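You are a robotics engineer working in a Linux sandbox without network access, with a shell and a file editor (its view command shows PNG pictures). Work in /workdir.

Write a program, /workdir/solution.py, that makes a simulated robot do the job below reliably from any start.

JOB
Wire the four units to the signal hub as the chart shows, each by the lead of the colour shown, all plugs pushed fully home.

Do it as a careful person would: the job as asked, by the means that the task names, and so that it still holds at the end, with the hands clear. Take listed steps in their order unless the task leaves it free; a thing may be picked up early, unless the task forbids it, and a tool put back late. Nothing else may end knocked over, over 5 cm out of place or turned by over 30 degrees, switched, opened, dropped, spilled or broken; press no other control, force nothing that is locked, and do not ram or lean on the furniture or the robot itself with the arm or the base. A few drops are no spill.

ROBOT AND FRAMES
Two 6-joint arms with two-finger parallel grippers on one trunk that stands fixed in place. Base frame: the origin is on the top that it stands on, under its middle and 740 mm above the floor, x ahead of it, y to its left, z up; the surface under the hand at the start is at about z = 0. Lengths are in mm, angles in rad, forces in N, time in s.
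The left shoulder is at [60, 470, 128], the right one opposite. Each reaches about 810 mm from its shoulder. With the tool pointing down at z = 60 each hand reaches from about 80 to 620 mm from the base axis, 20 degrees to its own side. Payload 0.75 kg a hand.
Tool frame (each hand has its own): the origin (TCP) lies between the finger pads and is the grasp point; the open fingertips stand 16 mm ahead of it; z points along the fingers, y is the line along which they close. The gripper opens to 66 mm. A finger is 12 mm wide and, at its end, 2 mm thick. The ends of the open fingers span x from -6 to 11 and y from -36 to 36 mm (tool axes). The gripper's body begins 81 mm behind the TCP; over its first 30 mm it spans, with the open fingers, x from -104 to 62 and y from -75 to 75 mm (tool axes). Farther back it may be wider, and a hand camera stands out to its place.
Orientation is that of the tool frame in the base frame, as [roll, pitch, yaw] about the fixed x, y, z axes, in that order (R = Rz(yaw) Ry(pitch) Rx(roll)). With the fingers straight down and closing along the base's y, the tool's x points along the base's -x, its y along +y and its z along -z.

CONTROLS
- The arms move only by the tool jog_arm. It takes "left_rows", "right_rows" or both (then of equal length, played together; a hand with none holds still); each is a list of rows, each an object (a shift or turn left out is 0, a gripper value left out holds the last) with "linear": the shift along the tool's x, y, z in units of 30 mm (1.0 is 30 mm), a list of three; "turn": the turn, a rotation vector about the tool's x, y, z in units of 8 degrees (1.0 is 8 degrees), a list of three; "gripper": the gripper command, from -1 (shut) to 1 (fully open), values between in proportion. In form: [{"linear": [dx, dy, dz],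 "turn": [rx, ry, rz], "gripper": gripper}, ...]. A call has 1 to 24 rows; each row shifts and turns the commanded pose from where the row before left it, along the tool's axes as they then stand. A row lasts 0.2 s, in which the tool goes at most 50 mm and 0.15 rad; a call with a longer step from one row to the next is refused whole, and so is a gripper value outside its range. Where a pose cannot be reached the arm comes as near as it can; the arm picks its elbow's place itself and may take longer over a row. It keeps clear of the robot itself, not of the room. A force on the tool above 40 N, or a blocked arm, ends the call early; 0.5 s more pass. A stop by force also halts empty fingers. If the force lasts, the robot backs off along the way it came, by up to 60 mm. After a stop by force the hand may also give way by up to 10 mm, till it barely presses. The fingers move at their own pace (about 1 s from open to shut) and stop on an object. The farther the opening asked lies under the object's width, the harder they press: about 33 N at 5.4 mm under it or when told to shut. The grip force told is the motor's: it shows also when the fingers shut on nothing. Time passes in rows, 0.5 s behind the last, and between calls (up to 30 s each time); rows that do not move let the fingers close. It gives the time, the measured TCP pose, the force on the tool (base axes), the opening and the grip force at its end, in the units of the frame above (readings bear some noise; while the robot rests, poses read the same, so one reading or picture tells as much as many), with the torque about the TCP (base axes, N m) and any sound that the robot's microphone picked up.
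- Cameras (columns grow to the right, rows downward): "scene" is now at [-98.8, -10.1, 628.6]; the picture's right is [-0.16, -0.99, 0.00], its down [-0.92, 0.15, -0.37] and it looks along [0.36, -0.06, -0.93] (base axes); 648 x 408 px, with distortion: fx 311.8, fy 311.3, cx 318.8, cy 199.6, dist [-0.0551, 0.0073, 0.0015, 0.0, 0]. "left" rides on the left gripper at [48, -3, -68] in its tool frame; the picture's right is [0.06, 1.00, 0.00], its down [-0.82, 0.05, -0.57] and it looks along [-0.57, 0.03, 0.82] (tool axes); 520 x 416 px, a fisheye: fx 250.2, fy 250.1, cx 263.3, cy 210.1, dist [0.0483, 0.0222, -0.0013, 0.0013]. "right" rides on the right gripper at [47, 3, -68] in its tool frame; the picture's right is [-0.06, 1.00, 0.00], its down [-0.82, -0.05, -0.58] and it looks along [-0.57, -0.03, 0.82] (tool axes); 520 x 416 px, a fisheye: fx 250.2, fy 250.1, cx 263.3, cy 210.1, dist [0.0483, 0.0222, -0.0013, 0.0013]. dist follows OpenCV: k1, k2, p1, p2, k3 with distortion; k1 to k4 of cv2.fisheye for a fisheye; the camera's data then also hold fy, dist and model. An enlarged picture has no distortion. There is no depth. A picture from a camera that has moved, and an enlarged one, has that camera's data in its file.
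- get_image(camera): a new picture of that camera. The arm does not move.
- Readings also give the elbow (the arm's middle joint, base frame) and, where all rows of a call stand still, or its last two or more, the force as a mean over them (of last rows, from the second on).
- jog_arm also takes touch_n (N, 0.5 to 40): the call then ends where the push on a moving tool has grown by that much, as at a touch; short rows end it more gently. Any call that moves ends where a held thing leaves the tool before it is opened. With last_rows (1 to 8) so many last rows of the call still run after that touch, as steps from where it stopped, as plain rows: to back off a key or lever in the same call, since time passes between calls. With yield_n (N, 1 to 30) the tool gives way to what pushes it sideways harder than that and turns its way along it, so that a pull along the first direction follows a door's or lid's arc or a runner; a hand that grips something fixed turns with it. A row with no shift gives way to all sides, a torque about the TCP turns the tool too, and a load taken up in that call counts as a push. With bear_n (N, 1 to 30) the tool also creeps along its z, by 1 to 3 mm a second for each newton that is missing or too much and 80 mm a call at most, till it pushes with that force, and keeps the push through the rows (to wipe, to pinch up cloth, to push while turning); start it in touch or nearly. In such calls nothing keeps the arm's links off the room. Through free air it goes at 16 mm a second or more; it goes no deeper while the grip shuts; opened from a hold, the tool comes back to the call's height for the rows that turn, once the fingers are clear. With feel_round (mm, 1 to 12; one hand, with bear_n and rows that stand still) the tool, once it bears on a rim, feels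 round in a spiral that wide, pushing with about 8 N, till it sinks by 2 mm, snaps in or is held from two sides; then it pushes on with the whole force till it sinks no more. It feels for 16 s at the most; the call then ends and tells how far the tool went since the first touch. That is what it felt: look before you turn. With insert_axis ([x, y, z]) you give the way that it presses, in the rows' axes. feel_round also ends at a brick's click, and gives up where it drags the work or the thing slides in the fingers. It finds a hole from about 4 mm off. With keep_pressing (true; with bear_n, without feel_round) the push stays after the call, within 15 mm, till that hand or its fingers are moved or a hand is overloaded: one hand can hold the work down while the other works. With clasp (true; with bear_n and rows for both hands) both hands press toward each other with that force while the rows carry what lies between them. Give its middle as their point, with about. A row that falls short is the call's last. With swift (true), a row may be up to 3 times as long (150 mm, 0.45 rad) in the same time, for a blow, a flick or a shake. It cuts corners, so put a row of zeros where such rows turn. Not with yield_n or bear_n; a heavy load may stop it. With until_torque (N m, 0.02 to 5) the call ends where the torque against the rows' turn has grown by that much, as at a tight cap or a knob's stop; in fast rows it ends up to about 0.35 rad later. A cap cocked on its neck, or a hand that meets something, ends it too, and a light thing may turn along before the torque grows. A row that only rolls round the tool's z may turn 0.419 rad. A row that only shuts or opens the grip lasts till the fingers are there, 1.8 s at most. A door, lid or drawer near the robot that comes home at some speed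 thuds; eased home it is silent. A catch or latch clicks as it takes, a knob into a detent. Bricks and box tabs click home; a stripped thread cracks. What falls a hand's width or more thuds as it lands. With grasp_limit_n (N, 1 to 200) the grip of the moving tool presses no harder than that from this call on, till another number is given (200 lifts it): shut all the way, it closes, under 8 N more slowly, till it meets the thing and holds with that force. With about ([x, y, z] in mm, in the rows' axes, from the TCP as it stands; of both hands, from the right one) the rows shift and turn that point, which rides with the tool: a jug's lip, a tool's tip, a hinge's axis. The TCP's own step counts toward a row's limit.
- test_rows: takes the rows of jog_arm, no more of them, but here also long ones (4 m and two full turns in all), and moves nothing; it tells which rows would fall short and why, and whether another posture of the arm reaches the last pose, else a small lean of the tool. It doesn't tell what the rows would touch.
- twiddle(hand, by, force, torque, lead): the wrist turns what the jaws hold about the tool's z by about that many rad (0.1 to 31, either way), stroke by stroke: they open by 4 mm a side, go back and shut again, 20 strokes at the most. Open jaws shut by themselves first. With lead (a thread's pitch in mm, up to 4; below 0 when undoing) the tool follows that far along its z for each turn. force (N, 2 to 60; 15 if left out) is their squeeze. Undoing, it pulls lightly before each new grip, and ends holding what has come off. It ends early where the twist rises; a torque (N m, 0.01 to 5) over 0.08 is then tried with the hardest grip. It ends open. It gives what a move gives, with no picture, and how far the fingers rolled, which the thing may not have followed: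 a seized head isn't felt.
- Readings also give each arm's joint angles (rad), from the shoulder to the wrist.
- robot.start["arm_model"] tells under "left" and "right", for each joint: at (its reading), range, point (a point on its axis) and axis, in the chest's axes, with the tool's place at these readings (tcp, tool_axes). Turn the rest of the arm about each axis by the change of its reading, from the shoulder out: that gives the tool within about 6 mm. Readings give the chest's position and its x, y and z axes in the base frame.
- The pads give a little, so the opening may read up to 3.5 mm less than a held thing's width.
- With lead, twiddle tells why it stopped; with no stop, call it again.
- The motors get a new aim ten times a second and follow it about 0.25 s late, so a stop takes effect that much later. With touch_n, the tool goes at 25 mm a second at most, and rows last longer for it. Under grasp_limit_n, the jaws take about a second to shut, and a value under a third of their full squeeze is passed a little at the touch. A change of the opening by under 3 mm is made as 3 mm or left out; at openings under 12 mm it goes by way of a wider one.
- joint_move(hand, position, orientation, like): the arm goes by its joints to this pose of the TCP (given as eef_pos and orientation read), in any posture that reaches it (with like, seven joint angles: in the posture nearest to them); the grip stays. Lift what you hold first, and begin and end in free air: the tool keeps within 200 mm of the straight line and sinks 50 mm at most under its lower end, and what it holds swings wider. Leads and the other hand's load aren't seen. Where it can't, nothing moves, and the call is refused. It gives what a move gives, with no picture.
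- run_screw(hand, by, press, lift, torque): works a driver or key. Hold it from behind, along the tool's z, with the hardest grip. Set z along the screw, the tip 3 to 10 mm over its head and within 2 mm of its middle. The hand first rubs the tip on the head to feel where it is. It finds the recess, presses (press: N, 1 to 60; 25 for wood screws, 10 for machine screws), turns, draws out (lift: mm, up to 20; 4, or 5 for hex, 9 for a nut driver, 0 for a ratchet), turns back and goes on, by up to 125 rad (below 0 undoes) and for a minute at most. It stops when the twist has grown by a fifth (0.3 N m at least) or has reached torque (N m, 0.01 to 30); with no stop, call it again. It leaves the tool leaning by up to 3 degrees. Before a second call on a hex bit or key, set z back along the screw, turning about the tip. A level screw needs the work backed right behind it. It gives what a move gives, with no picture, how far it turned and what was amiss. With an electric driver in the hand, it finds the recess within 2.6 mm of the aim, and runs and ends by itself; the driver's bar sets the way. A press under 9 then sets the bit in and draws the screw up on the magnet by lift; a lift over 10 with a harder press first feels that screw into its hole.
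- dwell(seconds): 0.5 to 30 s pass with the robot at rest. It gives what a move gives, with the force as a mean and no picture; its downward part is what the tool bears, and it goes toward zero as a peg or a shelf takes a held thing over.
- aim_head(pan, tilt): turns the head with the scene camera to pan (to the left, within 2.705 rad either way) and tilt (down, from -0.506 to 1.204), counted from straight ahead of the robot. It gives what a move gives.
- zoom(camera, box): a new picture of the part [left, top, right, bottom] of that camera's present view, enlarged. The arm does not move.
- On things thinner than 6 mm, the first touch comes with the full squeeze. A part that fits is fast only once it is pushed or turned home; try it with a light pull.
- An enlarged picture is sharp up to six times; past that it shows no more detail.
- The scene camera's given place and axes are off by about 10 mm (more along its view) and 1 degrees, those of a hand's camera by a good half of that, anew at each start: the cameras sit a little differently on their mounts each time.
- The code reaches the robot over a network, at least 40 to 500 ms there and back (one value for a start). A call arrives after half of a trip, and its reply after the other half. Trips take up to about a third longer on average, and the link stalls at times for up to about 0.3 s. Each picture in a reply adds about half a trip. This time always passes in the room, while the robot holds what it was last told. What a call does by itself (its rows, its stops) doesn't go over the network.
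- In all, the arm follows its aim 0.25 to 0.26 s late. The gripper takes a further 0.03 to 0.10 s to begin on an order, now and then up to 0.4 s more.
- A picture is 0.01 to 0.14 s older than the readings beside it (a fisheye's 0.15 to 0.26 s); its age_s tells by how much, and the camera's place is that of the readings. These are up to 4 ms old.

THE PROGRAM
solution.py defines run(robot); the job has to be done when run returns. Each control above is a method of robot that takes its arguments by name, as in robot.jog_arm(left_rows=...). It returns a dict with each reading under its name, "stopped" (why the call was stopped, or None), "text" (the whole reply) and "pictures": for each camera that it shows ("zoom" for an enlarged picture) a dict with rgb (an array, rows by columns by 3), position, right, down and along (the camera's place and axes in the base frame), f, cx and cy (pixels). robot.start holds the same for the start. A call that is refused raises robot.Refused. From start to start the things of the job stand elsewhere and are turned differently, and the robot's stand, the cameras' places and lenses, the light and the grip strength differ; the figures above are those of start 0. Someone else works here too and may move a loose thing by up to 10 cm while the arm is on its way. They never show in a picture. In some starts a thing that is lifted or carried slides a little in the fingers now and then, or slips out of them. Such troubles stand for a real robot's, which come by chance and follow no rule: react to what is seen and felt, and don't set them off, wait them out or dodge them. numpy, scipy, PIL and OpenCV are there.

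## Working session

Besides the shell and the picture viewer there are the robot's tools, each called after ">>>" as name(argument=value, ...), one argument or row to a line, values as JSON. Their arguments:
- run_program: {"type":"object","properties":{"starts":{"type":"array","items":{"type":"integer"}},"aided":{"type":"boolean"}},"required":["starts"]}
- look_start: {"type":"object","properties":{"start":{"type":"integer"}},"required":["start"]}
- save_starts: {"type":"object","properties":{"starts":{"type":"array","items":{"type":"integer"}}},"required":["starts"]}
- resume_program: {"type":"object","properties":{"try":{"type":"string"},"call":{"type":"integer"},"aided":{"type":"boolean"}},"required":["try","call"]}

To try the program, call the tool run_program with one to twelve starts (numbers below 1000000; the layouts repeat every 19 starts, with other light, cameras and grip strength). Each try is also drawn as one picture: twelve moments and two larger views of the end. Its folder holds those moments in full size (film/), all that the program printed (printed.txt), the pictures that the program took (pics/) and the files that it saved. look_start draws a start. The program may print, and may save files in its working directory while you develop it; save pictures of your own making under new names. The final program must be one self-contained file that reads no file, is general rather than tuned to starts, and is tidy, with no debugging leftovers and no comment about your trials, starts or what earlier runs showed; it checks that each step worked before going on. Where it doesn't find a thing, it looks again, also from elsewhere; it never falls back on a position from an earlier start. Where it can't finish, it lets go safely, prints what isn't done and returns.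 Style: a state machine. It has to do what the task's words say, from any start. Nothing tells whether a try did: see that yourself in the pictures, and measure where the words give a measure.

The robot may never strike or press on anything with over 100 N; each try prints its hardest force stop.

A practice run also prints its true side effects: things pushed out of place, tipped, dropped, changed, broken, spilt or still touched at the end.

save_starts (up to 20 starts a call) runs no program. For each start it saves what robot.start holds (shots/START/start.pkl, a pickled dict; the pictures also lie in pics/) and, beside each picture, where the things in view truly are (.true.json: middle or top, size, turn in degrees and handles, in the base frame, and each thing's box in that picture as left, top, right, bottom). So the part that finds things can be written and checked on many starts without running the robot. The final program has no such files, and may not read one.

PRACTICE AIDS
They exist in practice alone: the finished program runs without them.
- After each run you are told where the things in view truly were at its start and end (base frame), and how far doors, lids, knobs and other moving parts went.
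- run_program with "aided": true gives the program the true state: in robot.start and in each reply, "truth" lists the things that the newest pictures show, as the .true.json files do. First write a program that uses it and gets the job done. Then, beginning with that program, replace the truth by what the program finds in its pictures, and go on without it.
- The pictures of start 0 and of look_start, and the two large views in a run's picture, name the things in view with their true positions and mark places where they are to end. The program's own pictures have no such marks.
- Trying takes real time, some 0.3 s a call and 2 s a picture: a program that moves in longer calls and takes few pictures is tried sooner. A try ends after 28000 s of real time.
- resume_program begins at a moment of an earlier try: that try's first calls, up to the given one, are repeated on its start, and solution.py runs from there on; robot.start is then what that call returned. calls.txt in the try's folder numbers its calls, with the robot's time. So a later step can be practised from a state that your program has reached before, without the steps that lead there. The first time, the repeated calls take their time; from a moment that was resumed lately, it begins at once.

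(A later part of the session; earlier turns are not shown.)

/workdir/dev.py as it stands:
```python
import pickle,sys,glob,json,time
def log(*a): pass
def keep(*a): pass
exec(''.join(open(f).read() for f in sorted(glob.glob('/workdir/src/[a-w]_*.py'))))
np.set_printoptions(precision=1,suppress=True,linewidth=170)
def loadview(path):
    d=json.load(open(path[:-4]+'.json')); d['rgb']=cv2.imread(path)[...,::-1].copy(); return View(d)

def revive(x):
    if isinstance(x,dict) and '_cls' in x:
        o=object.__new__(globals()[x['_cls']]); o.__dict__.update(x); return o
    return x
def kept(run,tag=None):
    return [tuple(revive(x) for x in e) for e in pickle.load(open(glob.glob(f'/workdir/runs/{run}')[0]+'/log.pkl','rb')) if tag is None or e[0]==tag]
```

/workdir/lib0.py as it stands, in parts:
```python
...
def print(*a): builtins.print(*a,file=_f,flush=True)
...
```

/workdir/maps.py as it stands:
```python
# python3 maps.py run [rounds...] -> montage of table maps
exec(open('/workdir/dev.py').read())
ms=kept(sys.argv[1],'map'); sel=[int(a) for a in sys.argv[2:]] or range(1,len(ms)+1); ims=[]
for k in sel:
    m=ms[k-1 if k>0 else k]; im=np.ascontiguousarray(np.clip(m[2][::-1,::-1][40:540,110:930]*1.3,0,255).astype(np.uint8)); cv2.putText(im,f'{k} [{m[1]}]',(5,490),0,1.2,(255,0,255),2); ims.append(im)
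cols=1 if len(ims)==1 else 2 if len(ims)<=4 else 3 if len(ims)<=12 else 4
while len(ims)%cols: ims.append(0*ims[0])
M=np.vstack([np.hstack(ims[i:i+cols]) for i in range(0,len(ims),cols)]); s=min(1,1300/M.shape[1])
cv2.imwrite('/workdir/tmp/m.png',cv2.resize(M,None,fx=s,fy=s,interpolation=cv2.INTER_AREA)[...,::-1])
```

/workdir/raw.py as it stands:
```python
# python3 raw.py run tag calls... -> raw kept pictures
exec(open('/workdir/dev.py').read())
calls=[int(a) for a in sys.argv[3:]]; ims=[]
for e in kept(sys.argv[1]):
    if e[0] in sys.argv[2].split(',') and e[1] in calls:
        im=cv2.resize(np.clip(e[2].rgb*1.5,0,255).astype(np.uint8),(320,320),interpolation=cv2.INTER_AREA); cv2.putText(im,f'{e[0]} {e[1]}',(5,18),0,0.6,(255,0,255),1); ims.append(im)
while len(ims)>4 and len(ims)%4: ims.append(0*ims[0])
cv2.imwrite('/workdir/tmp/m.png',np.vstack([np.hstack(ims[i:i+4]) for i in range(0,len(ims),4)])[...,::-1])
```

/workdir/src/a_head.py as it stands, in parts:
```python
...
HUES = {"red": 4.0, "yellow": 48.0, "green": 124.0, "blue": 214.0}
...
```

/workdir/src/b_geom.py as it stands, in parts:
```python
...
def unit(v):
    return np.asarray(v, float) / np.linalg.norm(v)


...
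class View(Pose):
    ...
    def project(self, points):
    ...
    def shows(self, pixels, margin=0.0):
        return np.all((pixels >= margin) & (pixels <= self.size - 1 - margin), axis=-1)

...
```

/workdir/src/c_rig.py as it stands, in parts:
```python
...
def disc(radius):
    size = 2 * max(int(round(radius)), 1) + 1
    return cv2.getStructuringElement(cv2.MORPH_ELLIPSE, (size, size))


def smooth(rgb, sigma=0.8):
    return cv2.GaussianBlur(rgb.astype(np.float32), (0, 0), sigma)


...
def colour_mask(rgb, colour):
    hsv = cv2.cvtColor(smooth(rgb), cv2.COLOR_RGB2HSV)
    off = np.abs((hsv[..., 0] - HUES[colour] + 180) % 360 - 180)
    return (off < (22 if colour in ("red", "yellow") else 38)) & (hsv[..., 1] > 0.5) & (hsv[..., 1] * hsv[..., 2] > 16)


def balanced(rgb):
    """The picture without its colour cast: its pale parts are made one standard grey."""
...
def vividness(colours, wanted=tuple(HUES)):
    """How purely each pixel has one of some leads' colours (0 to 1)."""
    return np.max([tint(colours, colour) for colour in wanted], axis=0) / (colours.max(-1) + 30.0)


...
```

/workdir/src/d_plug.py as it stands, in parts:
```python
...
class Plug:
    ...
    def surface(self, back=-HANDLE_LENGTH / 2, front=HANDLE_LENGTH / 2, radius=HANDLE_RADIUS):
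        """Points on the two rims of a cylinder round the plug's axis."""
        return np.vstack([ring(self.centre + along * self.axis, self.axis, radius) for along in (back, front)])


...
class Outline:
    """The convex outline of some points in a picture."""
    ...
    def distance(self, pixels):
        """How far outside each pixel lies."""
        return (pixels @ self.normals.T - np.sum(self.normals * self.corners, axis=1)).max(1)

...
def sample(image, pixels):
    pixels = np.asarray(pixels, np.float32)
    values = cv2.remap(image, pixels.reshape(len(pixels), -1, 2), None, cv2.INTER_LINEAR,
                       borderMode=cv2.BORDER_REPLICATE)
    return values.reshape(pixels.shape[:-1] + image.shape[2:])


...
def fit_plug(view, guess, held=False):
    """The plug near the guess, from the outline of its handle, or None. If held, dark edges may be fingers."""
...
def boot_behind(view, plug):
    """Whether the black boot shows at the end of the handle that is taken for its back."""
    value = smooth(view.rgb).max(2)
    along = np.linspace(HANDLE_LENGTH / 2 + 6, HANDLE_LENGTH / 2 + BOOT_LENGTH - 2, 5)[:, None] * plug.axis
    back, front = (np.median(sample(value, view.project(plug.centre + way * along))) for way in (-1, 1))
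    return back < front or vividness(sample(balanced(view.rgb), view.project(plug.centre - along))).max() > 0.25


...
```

```bash
cd /workdir && head -12 runs/025_start3/out.txt | cut -c1-250; grep -n '] cal ' runs/025_start3/out.txt | cut -c1-400;  head -5 runs/025_start5/out.txt | cut -c1-250; ls runs/025_start5/pics | grep png | sed -n '30,52p' | tr '\n' ' '; cat mont.py
```

```text
[0] STATE survey
[17] rig [ 384.8   30.4   -0.   335.7  205.2 -204.8 -334.5] {1: 'yellow', 3: 'red', 0: 'blue', 2: 'green', 4: 'yellow', 5: 'red', 6: 'blue', 7: 'green'}
[17] STATE calibrate
[59] SETBACK the left camera does not show its fingers and the sockets
[59] STATE recover
[64] STATE survey
[81] rig [ 384.8   30.4   -0.   335.7  205.2 -204.8 -334.5] {1: 'yellow', 3: 'red', 0: 'blue', 2: 'green', 4: 'yellow', 5: 'red', 6: 'blue', 7: 'green'}
[81] STATE calibrate
[123] SETBACK the left camera does not show its fingers and the sockets
[123] STATE recover
[128] STATE survey
[145] rig [ 384.8   30.3   -0.   335.6  205.2 -204.8 -334.4] {1: 'yellow', 3: 'red', 0: 'blue', 2: 'green', 4: 'yellow', 5: 'red', 6: 'blue', 7: 'green'}
59:[807] cal left [ 57.3   1.8  -5.   36.3   3.8 -36.5] [ -0.7   4.6 -12.9] [13.4 11.   3.2] [(4, 16.7), (3, 12.1), (1, 50.3), (2, 9.8), (1, 8.5), (2, 9.3), (2, 14.1)]
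60:[807] cal right [ 62.7  -3.7   9.4 -24.4  -6.1 -72.2] [-0.1  8.   3.2] [ 7.9 -0.1  0.7] [(5, 1.7), (2, 2.1), (4, 2.8), (2, 1.5), (2, 1.1), (1, 2.1), (1, 0.8), (3, 3.8), (5, 3.3), (3, 1.6)]
[0] STATE survey
[17] rig [ 352.8   29.5    0.   334.6  204.8 -205.1 -335.3] {1: 'yellow', 3: 'red', 0: 'blue', 2: 'green', 4: 'yellow', 5: 'red', 6: 'blue', 7: 'green'}
[17] STATE calibrate
[102] SETBACK the right camera does not show its fingers and the sockets
[102] STATE recover
061_left.png 064_zoom.png 067_left.png 071_zoom.png 075_right.png 077_zoom.png 080_right.png 084_right.png 086_zoom.png 090_right.png 093_right.png 096_zoom.png 099_right.png 1000_zoom.png 1003_right.png 1006_right.png 1008_zoom.png 1012_right.png 1022_scene.png 1023_zoom.png 1024_zoom.png 1025_zoom.png 1026_zoom.png import sys,cv2,numpy as np,glob,os
def mont(files,out,cols=2,scale=1.0):
    ims=[]
    for f in files:
        im=cv2.imread(f)
        if scale!=1: im=cv2.resize(im,None,fx=scale,fy=scale,interpolation=cv2.INTER_AREA)
        cv2.putText(im,os.path.basename(f)[:-4],(5,18),0,0.55,(0,255,255),1)
        ims.append(im)
    h=max(i.shape[0] for i in ims); w=max(i.shape[1] for i in ims)
    rows=(len(ims)+cols-1)//cols
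    M=np.zeros((rows*h,cols*w,3),np.uint8)
    for k,im in enumerate(ims):
        M[k//cols*h:k//cols*h+im.shape[0],k%cols*w:k%cols*w+im.shape[1]]=im
    cv2.imwrite(out,M)
if __name__=='__main__':
    mont(sys.argv[4:],sys.argv[1],int(sys.argv[2]),float(sys.argv[3]))
```

```bash
cd /workdir && python3 mont.py tmp/m.png 4 0.62 runs/025_start3/pics/0{20,24,26,30}_*.png runs/025_start5/pics/0{71,75,77,80}_*.png
```

```text
[ WARN:0@0.051] global loadsave.cpp:275 findDecoder imread_('runs/025_start3/pics/026_*.png'): can't open/read file: check file path/integrity
Traceback (most recent call last):
  File "/workdir/mont.py", line 16, in <module>
    mont(sys.argv[4:],sys.argv[1],int(sys.argv[2]),float(sys.argv[3]))
    ~~~~^^^^^^^^^^^^^^^^^^^^^^^^^^^^^^^^^^^^^^^^^^^^^^^^^^^^^^^^^^^^^^
  File "/workdir/mont.py", line 6, in mont
    if scale!=1: im=cv2.resize(im,None,fx=scale,fy=scale,interpolation=cv2.INTER_AREA)
                    ~~~~~~~~~~^^^^^^^^^^^^^^^^^^^^^^^^^^^^^^^^^^^^^^^^^^^^^^^^^^^^^^^^
cv2.error: OpenCV(4.12.0) /io/opencv/modules/imgproc/src/resize.cpp:4208: error: (-215:Assertion failed) !ssize.empty() in function 'resize'
```

View /workdir/tmp/m.png

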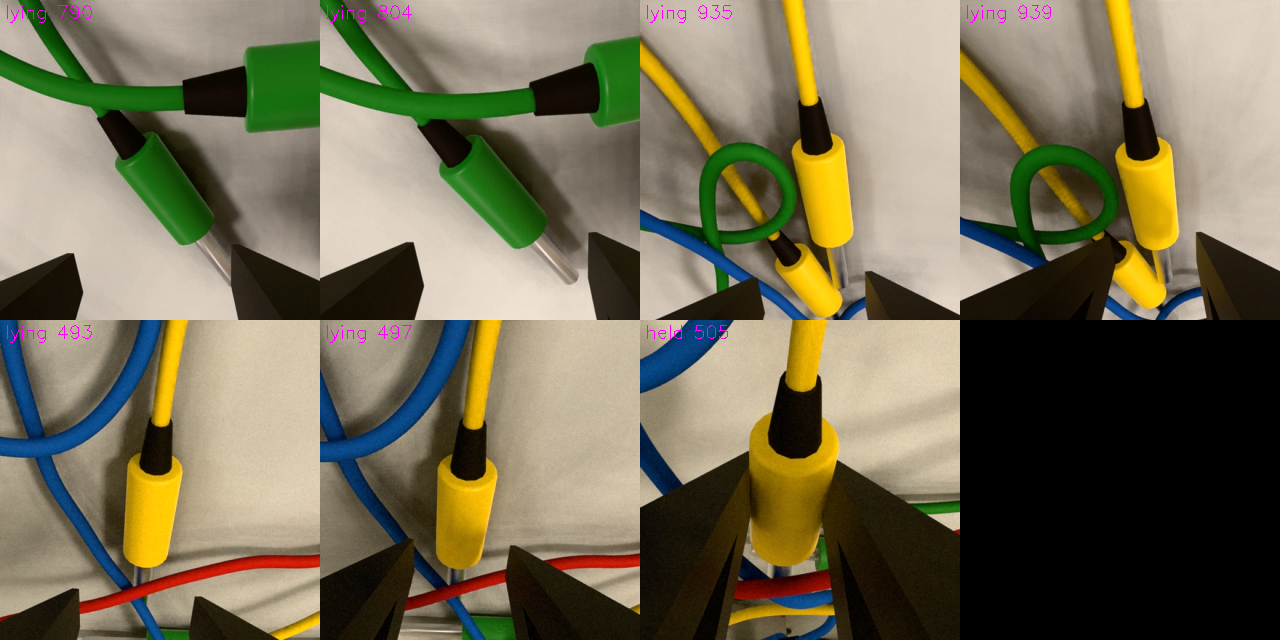

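```bash
cd /workdir && a=$(ls runs/025_start3/pics/0[2-3]?_left.png | head -4); b=$(ls runs/025_start5/pics/0[7-9]?_right.png | head -4); python3 mont.py tmp/m.png 4 0.62 $a $b
```

```text
(no output)
```

View /workdir/tmp/m.png

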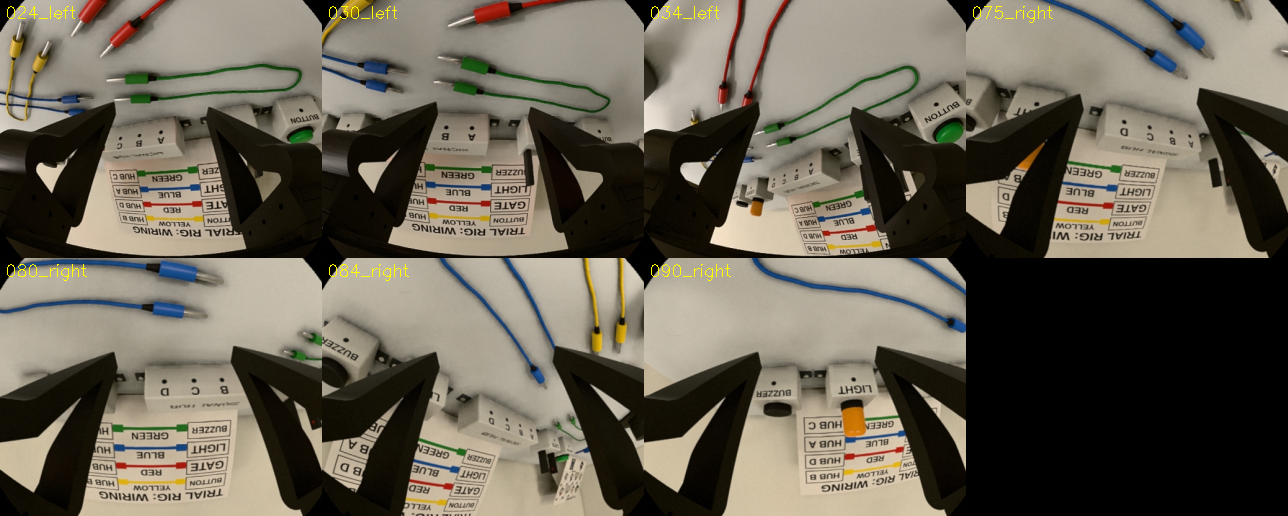

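```bash
cd /workdir && python3 maps.py 025_start3 1 2 4 5 6 7 8 9 11; grep -h 'TASK' runs/025_start3/out.txt | sed -n '2,9p' | sed 's/colour=//g; s/array//g; s/centre=//g; s/axis=//g' | cut -c1-250
```

```text
[864] TASK left Plug('blue', ([238. , -61. ,   7.5]), ([0.6, 0.8, 0. ])) Grasp(tilt=22.0, roll=-13.0, skew=0.0, ahead=0.0) 0 None
[873] TASK left Plug('blue', ([238. , -61. ,   7.5]), ([0.6, 0.8, 0. ])) Grasp(tilt=22.0, roll=0.0, skew=-30.0, ahead=0.0) 0 None
[882] TASK right Plug('blue', ([245.2, -52.7,   3.3]), ([0.6, 0.8, 0. ])) Grasp(tilt=24.0, roll=0.0, skew=0.0, ahead=-55.0) None Plug('blue', ([260.9, -13.9,   7.5]), ([0.8, 0.6, 0. ]))
[899] TASK right Plug('blue', ([264.3, -12.5,   3.3]), ([0.8, 0.7, 0. ])) Grasp(tilt=24.0, roll=0.0, skew=0.0, ahead=-55.0) None Plug('blue', ([260.2,   1.1,   7.5]), ([0.8, 0.6, 0. ]))
[917] TASK right Plug('blue', ([259.9,  -0.1,   3.3]), ([0.7, 0.7, 0. ])) Grasp(tilt=24.0, roll=0.0, skew=0.0, ahead=-55.0) None Plug('blue', ([276.6, -28.2,   7.5]), ([0.9, 0.3, 0. ]))
[939] TASK right Plug('blue', ([264.4, -27.2,   3.3]), ([0.8, 0.6, 0. ])) Grasp(tilt=24.0, roll=0.0, skew=0.0, ahead=-55.0) None Plug('blue', ([260.9, -13.9,   7.5]), ([0.9, 0.3, 0. ]))
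[961] TASK left Plug('blue', ([279.8,   0.6,   3.3]), ([0.8, 0.6, 0. ])) Grasp(tilt=24.0, roll=0.0, skew=0.0, ahead=-55.0) None Plug('blue', ([218.8, 239.4,   7.5]), ([0.8, 0.6, 0. ]))
[974] TASK left Plug('blue', ([271.5,  -2. ,   7.5]), ([0.8, 0.6, 0. ])) Grasp(tilt=22.0, roll=0.0, skew=0.0, ahead=0.0) 0 None
```

View /workdir/tmp/m.png

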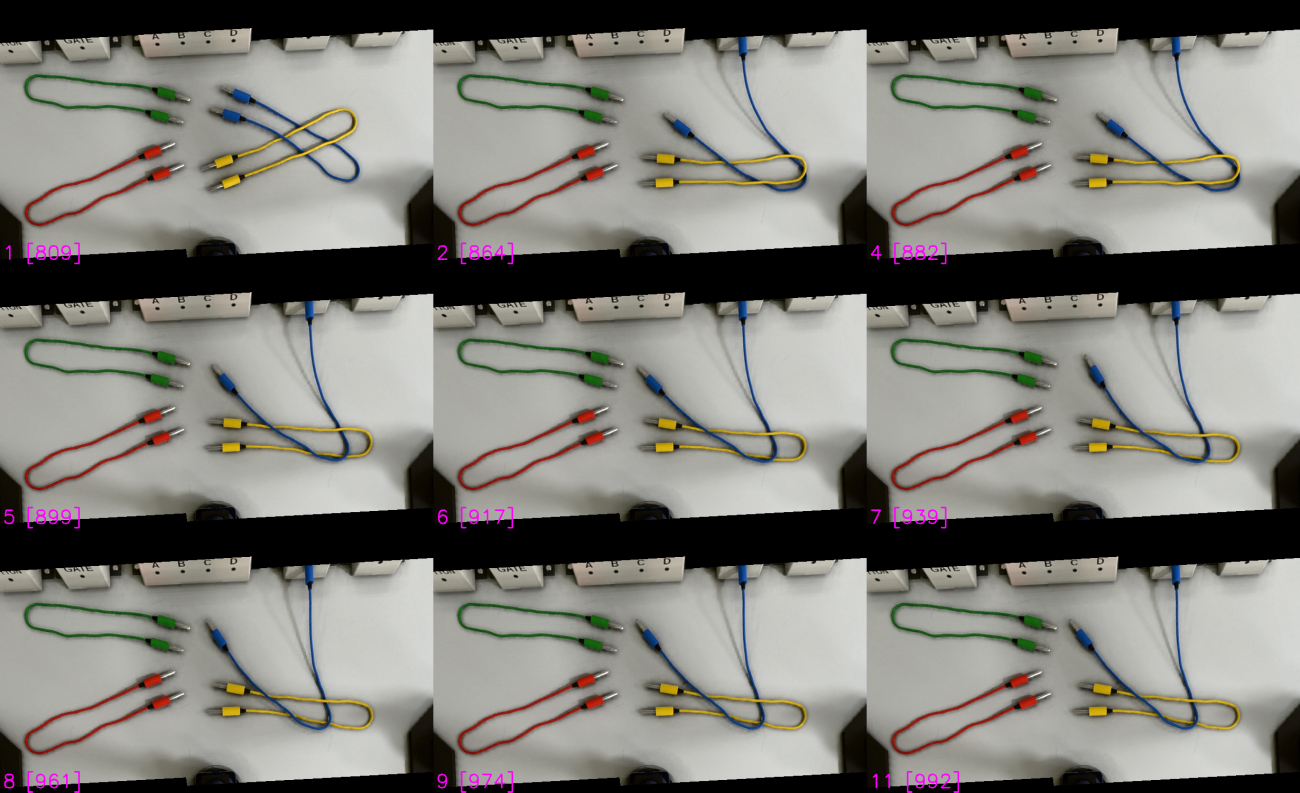

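```bash
cd /workdir && awk -F'[][]' '$2>=655' runs/025_start13/out.txt | grep -v '] fit\|] settle\|plugs [rgb]\|] socket [0-9]' | sed 's/colour=//g; s/array//g; s/centre=//g; s/axis=//g' | cut -c1-210 | awk '/step/{n++; if(n%2)next} {print}' | head -110; python3 maps.py 025_start13 -5 -4 -3 -2 -1
```

```text
[657] held [ 1.2 -0.1 10.6] [-41.4   0.1  28. ] 22.21
[661] step 3.0 F0.0 -16.6 [ 1.5 -0.1] [-4.5  6.1  1.8]
[663] held [ 1.1 -0.1 10.7] [-41.5   0.   28. ] 22.04
[663] socket moved [0.  0.2 0.5]
[665] step 3.0 F0.0 -10.6 [ 0.6 -0.6] [-5.1 10.2  0.5]
[668] held [ 1.2 -0.1 10.7] [-41.4   0.1  28. ] 22.05
[668] socket moved [0.  0.3 1.2]
[669] step 2.0 F0.0 -6.3 [-0.1 -0.4] [-5.3 10.1 -0.6]
[671] step 2.0 F0.0 -2.5 [0.5 0.4] [-5.6 10.4 -0.2]
[673] step 1.8 F0.0 -0.5 [-2.2  0.2] [-1.8  0.8  2.5]
[675] step 1.8 F0.5 0.0 [-0.7 -0.1] [-6.9  7.5  0.2]
[677] step 1.8 F1.0 -0.1 [-0.9 -0.1] [-7.6 10.1  0.1]
[679] step 1.8 F2.0 1.0 [-2.2 -0.3] [-0.2 -7.1  2.1]
[681] step 1.8 F6.0 2.3 [-0.8 -0.2] [-6.7 -0.4  1.2]
[683] step 1.8 F8.0 3.8 [-1.   0.1] [-5.6 -6.6  1.3]
[685] step 1.8 F10.0 8.2 [0.4 3. ] [-12.2   2.6   0.8]
[687] held [ 1.3 -0.1 10.6] [-41.4   0.1  27.9] 22.09
[687] BIAS left yellow 1 [-0.   0.5  3.4] [57.3  0.2  0.3] 8.21
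[693] step 3.0 F0.0 -20.8 [ 1.5 -0.5] [-4.3  9.2  0.3]
[695] step 1.9 F0.0 -15.7 [-0.7  0.1] [-5.  10.4  0.3]
[697] held [ 1.2 -0.  10.6] [-41.5   0.1  27.8] 21.93
[697] socket moved [-0.  -0.2  1. ]
[699] step 3.0 F0.0 -7.4 [-0.1  0.4] [-5.1 10.7 -0.4]
[701] held [ 1.2 -0.  10.5] [-41.4   0.1  27.8] 22.0
[701] socket moved [0.  0.3 0.8]
[703] step 2.0 F0.0 -3.6 [-0.8  0.3] [-3.6  5.8  1.8]
[705] step 1.8 F0.0 -0.1 [ 1.5 -0.5] [-5.7  8.5  0.3]
[707] step 1.8 F0.0 2.0 [-0.6  0.1] [-6.8 11.4  0.3]
[709] step 1.8 F1.0 3.2 [-0.5  0.4] [-7.3  9.4  0. ]
[711] step 1.8 F2.0 3.7 [-0.8 -0. ] [-8.3  8.7  0.7]
[713] step 1.8 F4.0 6.9 [-0.6  0.6] [-9.8  9.3  0.5]
[716] held [ 1.3 -0.  10.5] [-41.4   0.1  27.8] 22.08
[716] BIAS left yellow 1 [-0.  -1.6  0.9] [57.3 -0.1 -0. ] 7.45
[717] step 2.0 F2.0 6.1 [ 0.1 -0.6] [-8.9  9.4  0.7]
[719] step 2.0 F8.0 10.1 [-0.   1.4] [-10.9   5.9   0.8]
[721] step 2.0 F8.0 14.2 [-0.6  2.6] [-13.6   8.1   2.4]
[723] step 2.0 F11.0 16.2 [-1.3  2.4] [-13.1   3.4   2.3]
[725] step 2.0 F17.0 18.5 [-1.9  2.2] [-21.6   7.8   1. ]
[727] step 2.0 F23.0 19.0 [-2.3  0.8] [-27.9  10.2   0.9]
[729] step 2.0 F26.0 19.5 [-3.1  1.3] [-20.7  -3.2   3.4]
[731] step 2.0 F26.0 19.1 [-2.8  0.7] [-21.8   1.1   3.2]
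[733] step 2.0 F26.0 19.2 [-3.   0.9] [-20.7   1.    0.8]
[735] step 2.0 F26.0 20.4 [-2.2  1.1] [-26.4  10.5   0.2]
[737] STATE withdraw
[740] STATE choose
[742] ROUND 12 home [0, 2, 3, 4, 5, 6, 7] {0: 32.5, 1: None, 2: 32.5, 3: 32.5, 4: 30.5, 5: 32.5, 6: 32.5, 7: 32.5}
[742] plugs yellow [(1.3, [409.0, 375.0], -180), (1.16, [342.0, 63.0], 155), (1.05, [16.0, 51.0], 3), (0.97, [343.0, 64.0], -36), (0.97, [414.0, 124.0], -131), (0.97, [414.0, 124.0], -131), (0.76, [425.0, -266.
[742]   option yellow [341.5  63. ] right (7.17515334806272, 3.996581919491291, Grasp(tilt=22.0, roll=-13.0, skew=-30.0, ahead=-7.0)) False 10.98
[742] TASK right Plug('yellow', ([341.5,  63. ,   7.5]), ([-0.9,  0.4,  0. ])) Grasp(tilt=22.0, roll=-13.0, skew=-30.0, ahead=-7.0) None Plug('yellow', ([120.1, 125.4,   7.5]), ([0.2, 1. , 0. ]))
[742] STATE pick
[746] lying [336.7  65.3   5.6] 155.51 -1.68 moved [-4.8  2.3 -1.9]
[749] lying [336.6  65.3   5.8] 155.92 -0.54 moved [-0.1  0.   0.2]
[755] grip 15.3 True
[757] STATE lay_down
[758]    REPLY stopped in row 13 (right hand): the arm was blocked; the commanded pose is now the measured one ['stopped in row 13 (right hand): the arm was blocked; the commanded pose is now the measured one']
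[758] SETBACK the right arm was held up on its way
[758] STATE recover
[758] STATE set_down
[760] STATE withdraw
[763] STATE choose
[765] ROUND 13 home [0, 2, 3, 4, 5, 6, 7] {0: 32.0, 2: 33.0, 3: 32.5, 4: 30.5, 5: 32.5, 6: 32.5, 7: 32.5}
[765] plugs yellow [(1.28, [409.0, 376.0], -180), (1.28, [409.0, 376.0], -180), (1.15, [216.0, 44.0], 30), (1.14, [216.0, 44.0], 31), (1.09, [19.0, 50.0], 1), (0.88, [412.0, 102.0], 13), (0.82, [414.0, 123.0], 
[765]   option yellow [216.5  44.5] left (2.9879232247670493, 2.154589891433716, Grasp(tilt=22.0, roll=0.0, skew=15.0, ahead=0.0)) True 5.36
[765]   option yellow [216.5  44.5] right (2.9879232247670493, 2.154589891433716, Grasp(tilt=22.0, roll=0.0, skew=15.0, ahead=0.0)) False 8.36
[765] TASK left Plug('yellow', ([216.5,  44.5,   7.5]), ([0.9, 0.5, 0. ])) Grasp(tilt=22.0, roll=0.0, skew=15.0, ahead=0.0) 1 None
[765] STATE pick
[769] lying [210.1  45.5  15.6] 32.52 -17.17 moved [-6.4  1.   8.1]
[773] lying [210.   45.7  15. ] 32.65 -16.96 moved [-0.1  0.2 -0.6]
[778] grip 15.6 False
[778] SETBACK the fingers are 15.6 mm apart and do not hold what they should
[778] STATE recover
[778] STATE withdraw
[781] STATE choose
[783] ROUND 14 home [0, 2, 3, 4, 5, 6, 7] {0: 32.0, 2: 32.5, 3: 32.5, 4: 30.5, 5: 32.5, 6: 32.5, 7: 32.5}
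[783] plugs yellow [(1.28, [409.0, 376.0], -180), (1.28, [409.0, 376.0], -180), (1.1, [216.0, 50.0], -129), (1.1, [216.0, 50.0], -129), (1.06, [18.0, 50.0], -13), (0.85, [412.0, 104.0], 59), (0.8, [414.0, 123.0
[783] TASK left Plug('yellow', ([203.9,  32.1,   3.3]), ([ 0.2, -1. ,  0. ])) Grasp(tilt=24.0, roll=0.0, skew=0.0, ahead=-55.0) None Plug('yellow', ([152.7, -69.2,   7.5]), ([ 0.2, -1. ,  0. ]))
[783] STATE pick
[792] grip 2.4 True
[794] STATE lay_down
[801] STATE withdraw
[804] STATE choose
[806] ROUND 15 home [0, 2, 3, 4, 5, 6, 7] {0: 32.0, 2: 32.5, 3: 32.5, 4: 30.5, 5: 32.5, 6: 32.5, 7: 32.5}
[806] plugs yellow [(1.3, [409.0, 374.0], -180), (1.09, [18.0, 50.0], 3), (0.98, [152.0, -23.0], -164), (0.97, [151.0, -23.0], -163), (0.95, [150.0, -22.0], -11), (0.95, [150.0, -22.0], -7), (0.77, [416.0, 128.
```

View /workdir/tmp/m.png

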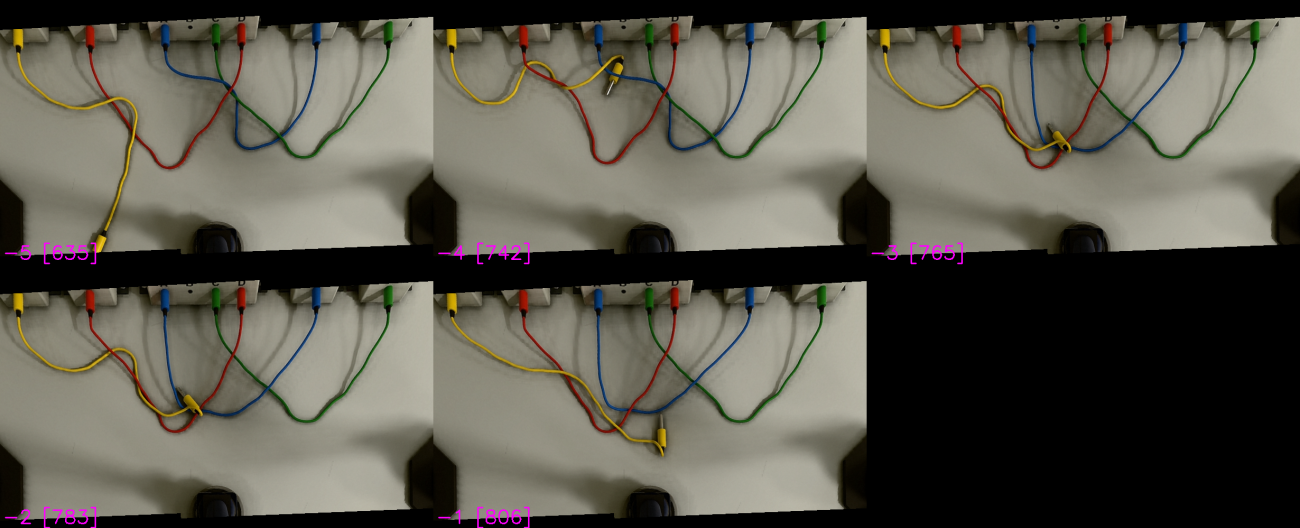

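```bash
cd /workdir && python3 raw.py 025_start13 held 668 687 701 716; cp tmp/m.png tmp/m2.png; python3 - <<'E'
exec(open('dev.py').read())
m=kept('025_start13','map')[-1][2][::-1,::-1]
a=cv2.imread('tmp/m2.png'); b=cv2.resize(np.clip(m[290:560,200:840]*1.5,0,255).astype(np.uint8)[...,::-1],None,fx=2,fy=2)
cv2.imwrite('tmp/m.png',np.vstack([a,b]))
E
```

```text
(no output)
```

View /workdir/tmp/m.png

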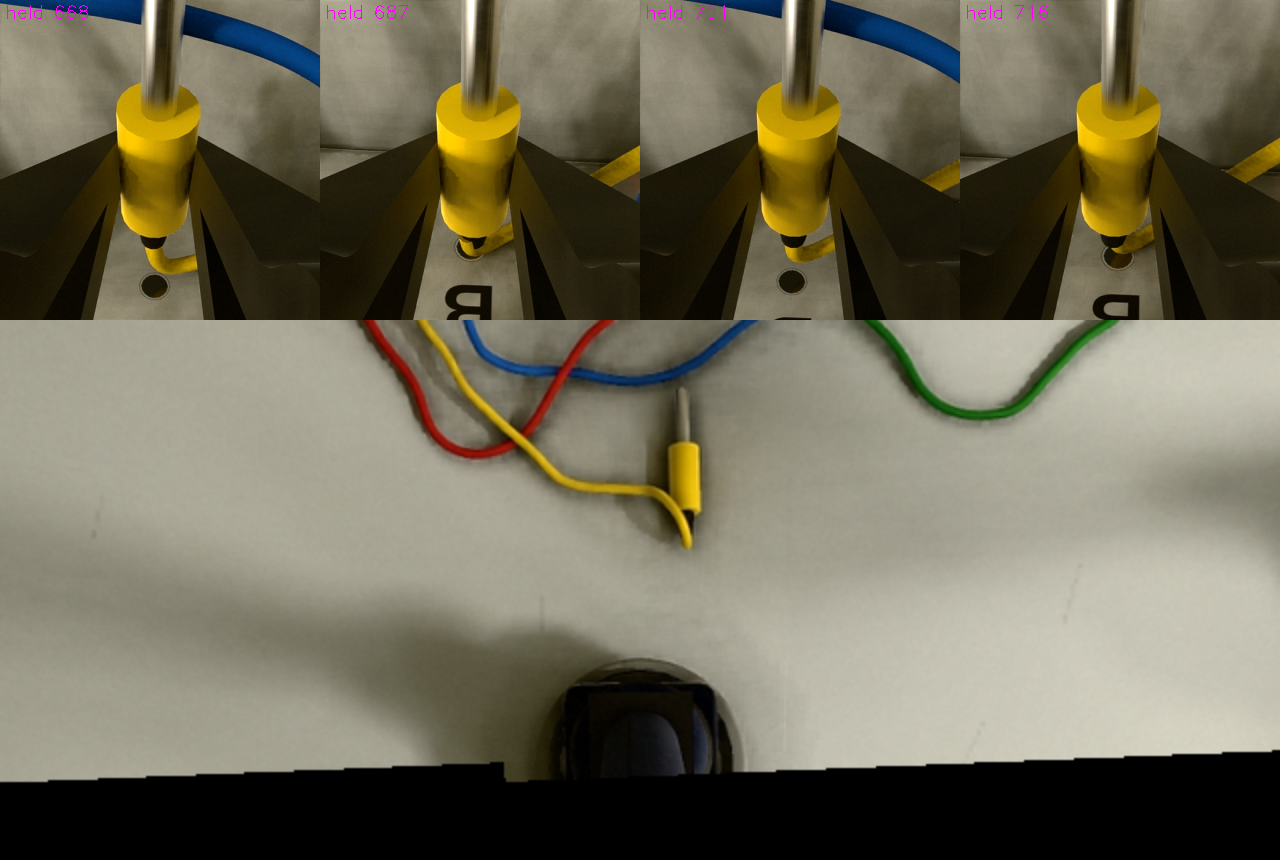

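```bash
cd /workdir && grep -h '] grip' runs/02[15]*/out.txt | awk '{print $3}' | sort -n | uniq -c | tr '\n' ';'; cat > t16.py <<'E'
exec(open('dev.py').read())
def feats(view,plug):
    col=balanced(view.rgb); across=unit(np.cross(plug.axis,plug.centre-view.p)); out=[]
    hull=Outline(view,plug.surface(radius=8))
    for way in (-1,1):
        pts=np.array([plug.centre+way*a*plug.axis+s*across for a in np.arange(17,27.1,1) for s in np.linspace(-2.4,2.4,5)])
        px=view.project(pts); ok=(hull.distance(px)>2)&view.shows(px)
        c=sample(col,px); v=c.min(1)[ok]
        out.append((int(ok.sum()),)+tuple(np.percentile(v,[50,85]).round().astype(int).tolist()) if ok.sum() else (0,0,0))
    return out
rows=[]
for d in sorted(glob.glob('runs/02[15]*'))+sorted(glob.glob('runs/017*')):
    for e in kept(d[5:]):
        if e[0]=='lying' or (e[0]=='held' and e[1]%3==0):
            p=fit_plug(e[2],e[3],e[0]=='held')
            if p is not None: rows.append((d[5:],e[0],e[1],feats(e[2],p),boot_behind(e[2],p)))
pickle.dump(rows,open('tmp/boot.pkl','wb'))
for kind in ('lying','held'):
    R=[r for r in rows if r[1]==kind]; print(kind,len(R))
    print('back85',np.percentile([r[3][0][2] for r in R],[5,50,90,95,99]),'front85',np.percentile([r[3][1][2] for r in R],[1,5,10,50,95]))
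    for r in R:
        if r[3][0][2]>25 or (kind=='lying' and r[3][1][2]<35): print(r)
E
timeout 570 python3 t16.py | cut -c1-120 | head -70
```

```text
      3 0.0;      2 2.0;      2 2.4;      6 2.8;      5 3.2;      1 5.2;      1 13.2;      4 13.4;     18 13.5;     35 13.6;     14 13.7;      1 15.3;      2 15.6;lying 212
back85 [  2.    6.   11.9  13.  150.7] front85 [  0.    0.    0.   97.5 194.9]
('021_start2', 'lying', 254, [(27, 4, 7), (0, 0, 0)], np.True_)
('021_start2', 'lying', 273, [(31, 3, 4), (15, 5, 6)], np.True_)
('021_start2', 'lying', 276, [(27, 2, 4), (0, 0, 0)], np.True_)
('021_start2', 'lying', 441, [(15, 3, 8), (0, 0, 0)], np.True_)
('021_start2', 'lying', 446, [(22, 3, 6), (0, 0, 0)], np.True_)
('021_start2', 'lying', 565, [(20, 3, 5), (0, 0, 0)], np.True_)
('021_start2', 'lying', 699, [(29, 3, 8), (0, 0, 0)], np.True_)
('021_start2', 'lying', 757, [(20, 3, 5), (0, 0, 0)], np.True_)
('021_start4', 'lying', 270, [(30, 2, 5), (0, 0, 0)], np.True_)
('021_start4', 'lying', 408, [(25, 3, 5), (0, 0, 0)], np.True_)
('021_start4', 'lying', 680, [(30, 2, 5), (0, 0, 0)], np.True_)
('021_start4', 'lying', 729, [(22, 3, 4), (0, 0, 0)], np.True_)
('025_start13', 'lying', 283, [(30, 1, 2), (0, 0, 0)], np.True_)
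('025_start13', 'lying', 343, [(25, 1, 3), (0, 0, 0)], np.True_)
('025_start13', 'lying', 480, [(25, 2, 5), (0, 0, 0)], np.True_)
('025_start13', 'lying', 483, [(30, 1, 2), (0, 0, 0)], np.True_)
('025_start13', 'lying', 639, [(30, 52, 152), (10, 2, 4)], np.True_)
('025_start13', 'lying', 644, [(27, 53, 148), (5, 1, 4)], np.True_)
('025_start13', 'lying', 746, [(35, 3, 9), (20, 8, 10)], np.True_)
('025_start13', 'lying', 769, [(12, 3, 5), (0, 0, 0)], np.True_)
('025_start15', 'lying', 556, [(22, 2, 4), (0, 0, 0)], np.True_)
('025_start3', 'lying', 1270, [(25, 2, 4), (0, 0, 0)], np.True_)
('025_start7', 'lying', 500, [(35, 2, 3), (15, 11, 12)], np.True_)
('025_start7', 'lying', 503, [(32, 2, 2), (5, 8, 23)], np.True_)
('025_start7', 'lying', 517, [(25, 3, 8), (0, 0, 0)], np.True_)
('025_start7', 'lying', 520, [(22, 1, 2), (0, 0, 0)], np.True_)
('025_start7', 'lying', 575, [(25, 3, 4), (0, 0, 0)], np.True_)
('025_start9', 'lying', 229, [(27, 2, 4), (0, 0, 0)], np.True_)
('017_start2', 'lying', 148, [(25, 4, 6), (0, 0, 0)], np.True_)
('017_start2', 'lying', 225, [(30, 3, 8), (0, 0, 0)], np.True_)
('017_start2', 'lying', 304, [(20, 3, 4), (0, 0, 0)], np.True_)
('017_start2', 'lying', 329, [(27, 4, 13), (0, 0, 0)], np.True_)
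('017_start2', 'lying', 376, [(27, 4, 10), (0, 0, 0)], np.True_)
('017_start2', 'lying', 497, [(29, 3, 4), (0, 0, 0)], np.True_)
('017_start2', 'lying', 580, [(40, 67, 207), (25, 1, 6)], np.False_)
('017_start2', 'lying', 590, [(44, 64, 142), (30, 2, 4)], np.False_)
('017_start2', 'lying', 646, [(30, 77, 151), (15, 3, 5)], np.False_)
('017_start4', 'lying', 280, [(30, 1, 2), (0, 0, 0)], np.True_)
('017_start4', 'lying', 507, [(30, 4, 12), (0, 0, 0)], np.True_)
('017_start4', 'lying', 1050, [(25, 3, 8), (0, 0, 0)], np.True_)
held 120
back85 [  2.    3.    5.    9.1 141.7] front85 [0. 0. 0. 0. 0.]
('025_start13', 'held', 654, [(20, 38, 111), (0, 0, 0)], np.True_)
('025_start13', 'held', 657, [(20, 66, 132), (0, 0, 0)], np.True_)
('025_start13', 'held', 663, [(22, 80, 146), (0, 0, 0)], np.True_)
('025_start13', 'held', 687, [(22, 79, 144), (0, 0, 0)], np.True_)
```

```bash
cd /workdir && cat > t17.py <<'E'
exec(open('dev.py').read())
m=kept('025_start13','map')[-1][2]
col=balanced(m)
for name,(x,y),c in (('phantom',(18,50),'yellow'),('ph2',(414,124),'yellow'),('plug',(152,-23),'yellow')):
    w=col[x+40-4:x+40+5,y+520-4:y+520+5]; print(name,m[x+40,y+520],col[x+40,y+520],np.percentile(vividness(w,[c]),[10,50,90])*100)
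for run in ('025_start13','025_start3','025_start7','025_start9','025_start15','021_start2','021_start4'):
    m=kept(run,'map')[2][2]; col=balanced(m); out=[]
    for c in HUES:
        mask=colour_mask(m,c); mask[:110]=0; mask[380:]=0; v=vividness(col,[c]); core=mask&(v>=cv2.dilate(v,disc(2))*0.9)
        out.append((c,(np.percentile(v[core],[3,20,50])*100).round()))
    print(run,out)
class T(TableMap):
    def __init__(s,rgb):
        s.rgb=rgb; colours=smooth(rgb,0.6); chroma=np.ptp(colours,axis=2); s.masks={}
        for colour in HUES:
            mask=colour_mask(rgb,colour); s.masks[colour]=(mask&(chroma>0.45*cv2.dilate(chroma*mask,disc(3)))).astype(np.float32)
ims=[]
for run,a,b in (('025_start3','yellow','blue'),('025_start15','yellow','blue'),('025_start7','red','green'),('021_start2','red','green')):
    t=T(kept(run,'map')[0][2])
    br=lambda a,b,r:(cv2.morphologyEx(t.masks[b],cv2.MORPH_CLOSE,disc(r))*t.masks[a]).sum()
    print(run,a,b,br(a,b,7),br(b,a,7))
    ys,xs=np.nonzero(cv2.dilate(t.masks[a],disc(3))*cv2.dilate(t.masks[b],disc(3))); y,x=int(np.median(ys)),int(np.median(xs))
    im=np.clip(t.rgb*1.4,0,255).astype(np.uint8)[y-80:y+80,x-80:x+80]; mk=np.dstack([t.masks[a],t.masks[b],0*t.masks[a]])[y-80:y+80,x-80:x+80]*255
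    ims.append(cv2.resize(np.vstack([im,mk.astype(np.uint8)]),None,fx=2,fy=2,interpolation=cv2.INTER_NEAREST))
cv2.imwrite('tmp/m.png',np.hstack(ims)[...,::-1])
E
python3 t17.py | sed 's/array//g' | cut -c1-200
```

```text
phantom [26 23  7] [31.8 28.8 10.9] [25.1 28.2 30.2]
ph2 [47 42 27] [56.3 51.3 36.8] [13.5 17.4 28.7]
plug [132 106   2] [157.  127.7   2.8] [62.1 66.4 67.1]
025_start13 [('red', ([59., 62., 64.])), ('yellow', ([26., 56., 59.])), ('green', ([48., 51., 54.])), ('blue', ([49., 51., 53.]))]
025_start3 [('red', ([58., 60., 63.])), ('yellow', ([52., 56., 59.])), ('green', ([44., 46., 49.])), ('blue', ([46., 48., 50.]))]
025_start7 [('red', ([57., 59., 62.])), ('yellow', ([21., 23., 58.])), ('green', ([46., 48., 50.])), ('blue', ([48., 50., 52.]))]
025_start9 [('red', ([59., 62., 64.])), ('yellow', ([52., 55., 57.])), ('green', ([45., 48., 50.])), ('blue', ([46., 49., 52.]))]
025_start15 [('red', ([57., 60., 63.])), ('yellow', ([51., 54., 57.])), ('green', ([46., 49., 53.])), ('blue', ([47., 49., 51.]))]
021_start2 [('red', ([55., 57., 60.])), ('yellow', ([18., 21., 56.])), ('green', ([39., 42., 45.])), ('blue', ([44., 47., 48.]))]
021_start4 [('red', ([55., 58., 61.])), ('yellow', ([48., 51., 54.])), ('green', ([37., 39., 41.])), ('blue', ([44., 47., 49.]))]
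025_start3 yellow blue 0.0 0.0
025_start15 yellow blue 0.0 0.0
025_start7 red green 9.0 7.0
021_start2 red green 12.0 6.0
```

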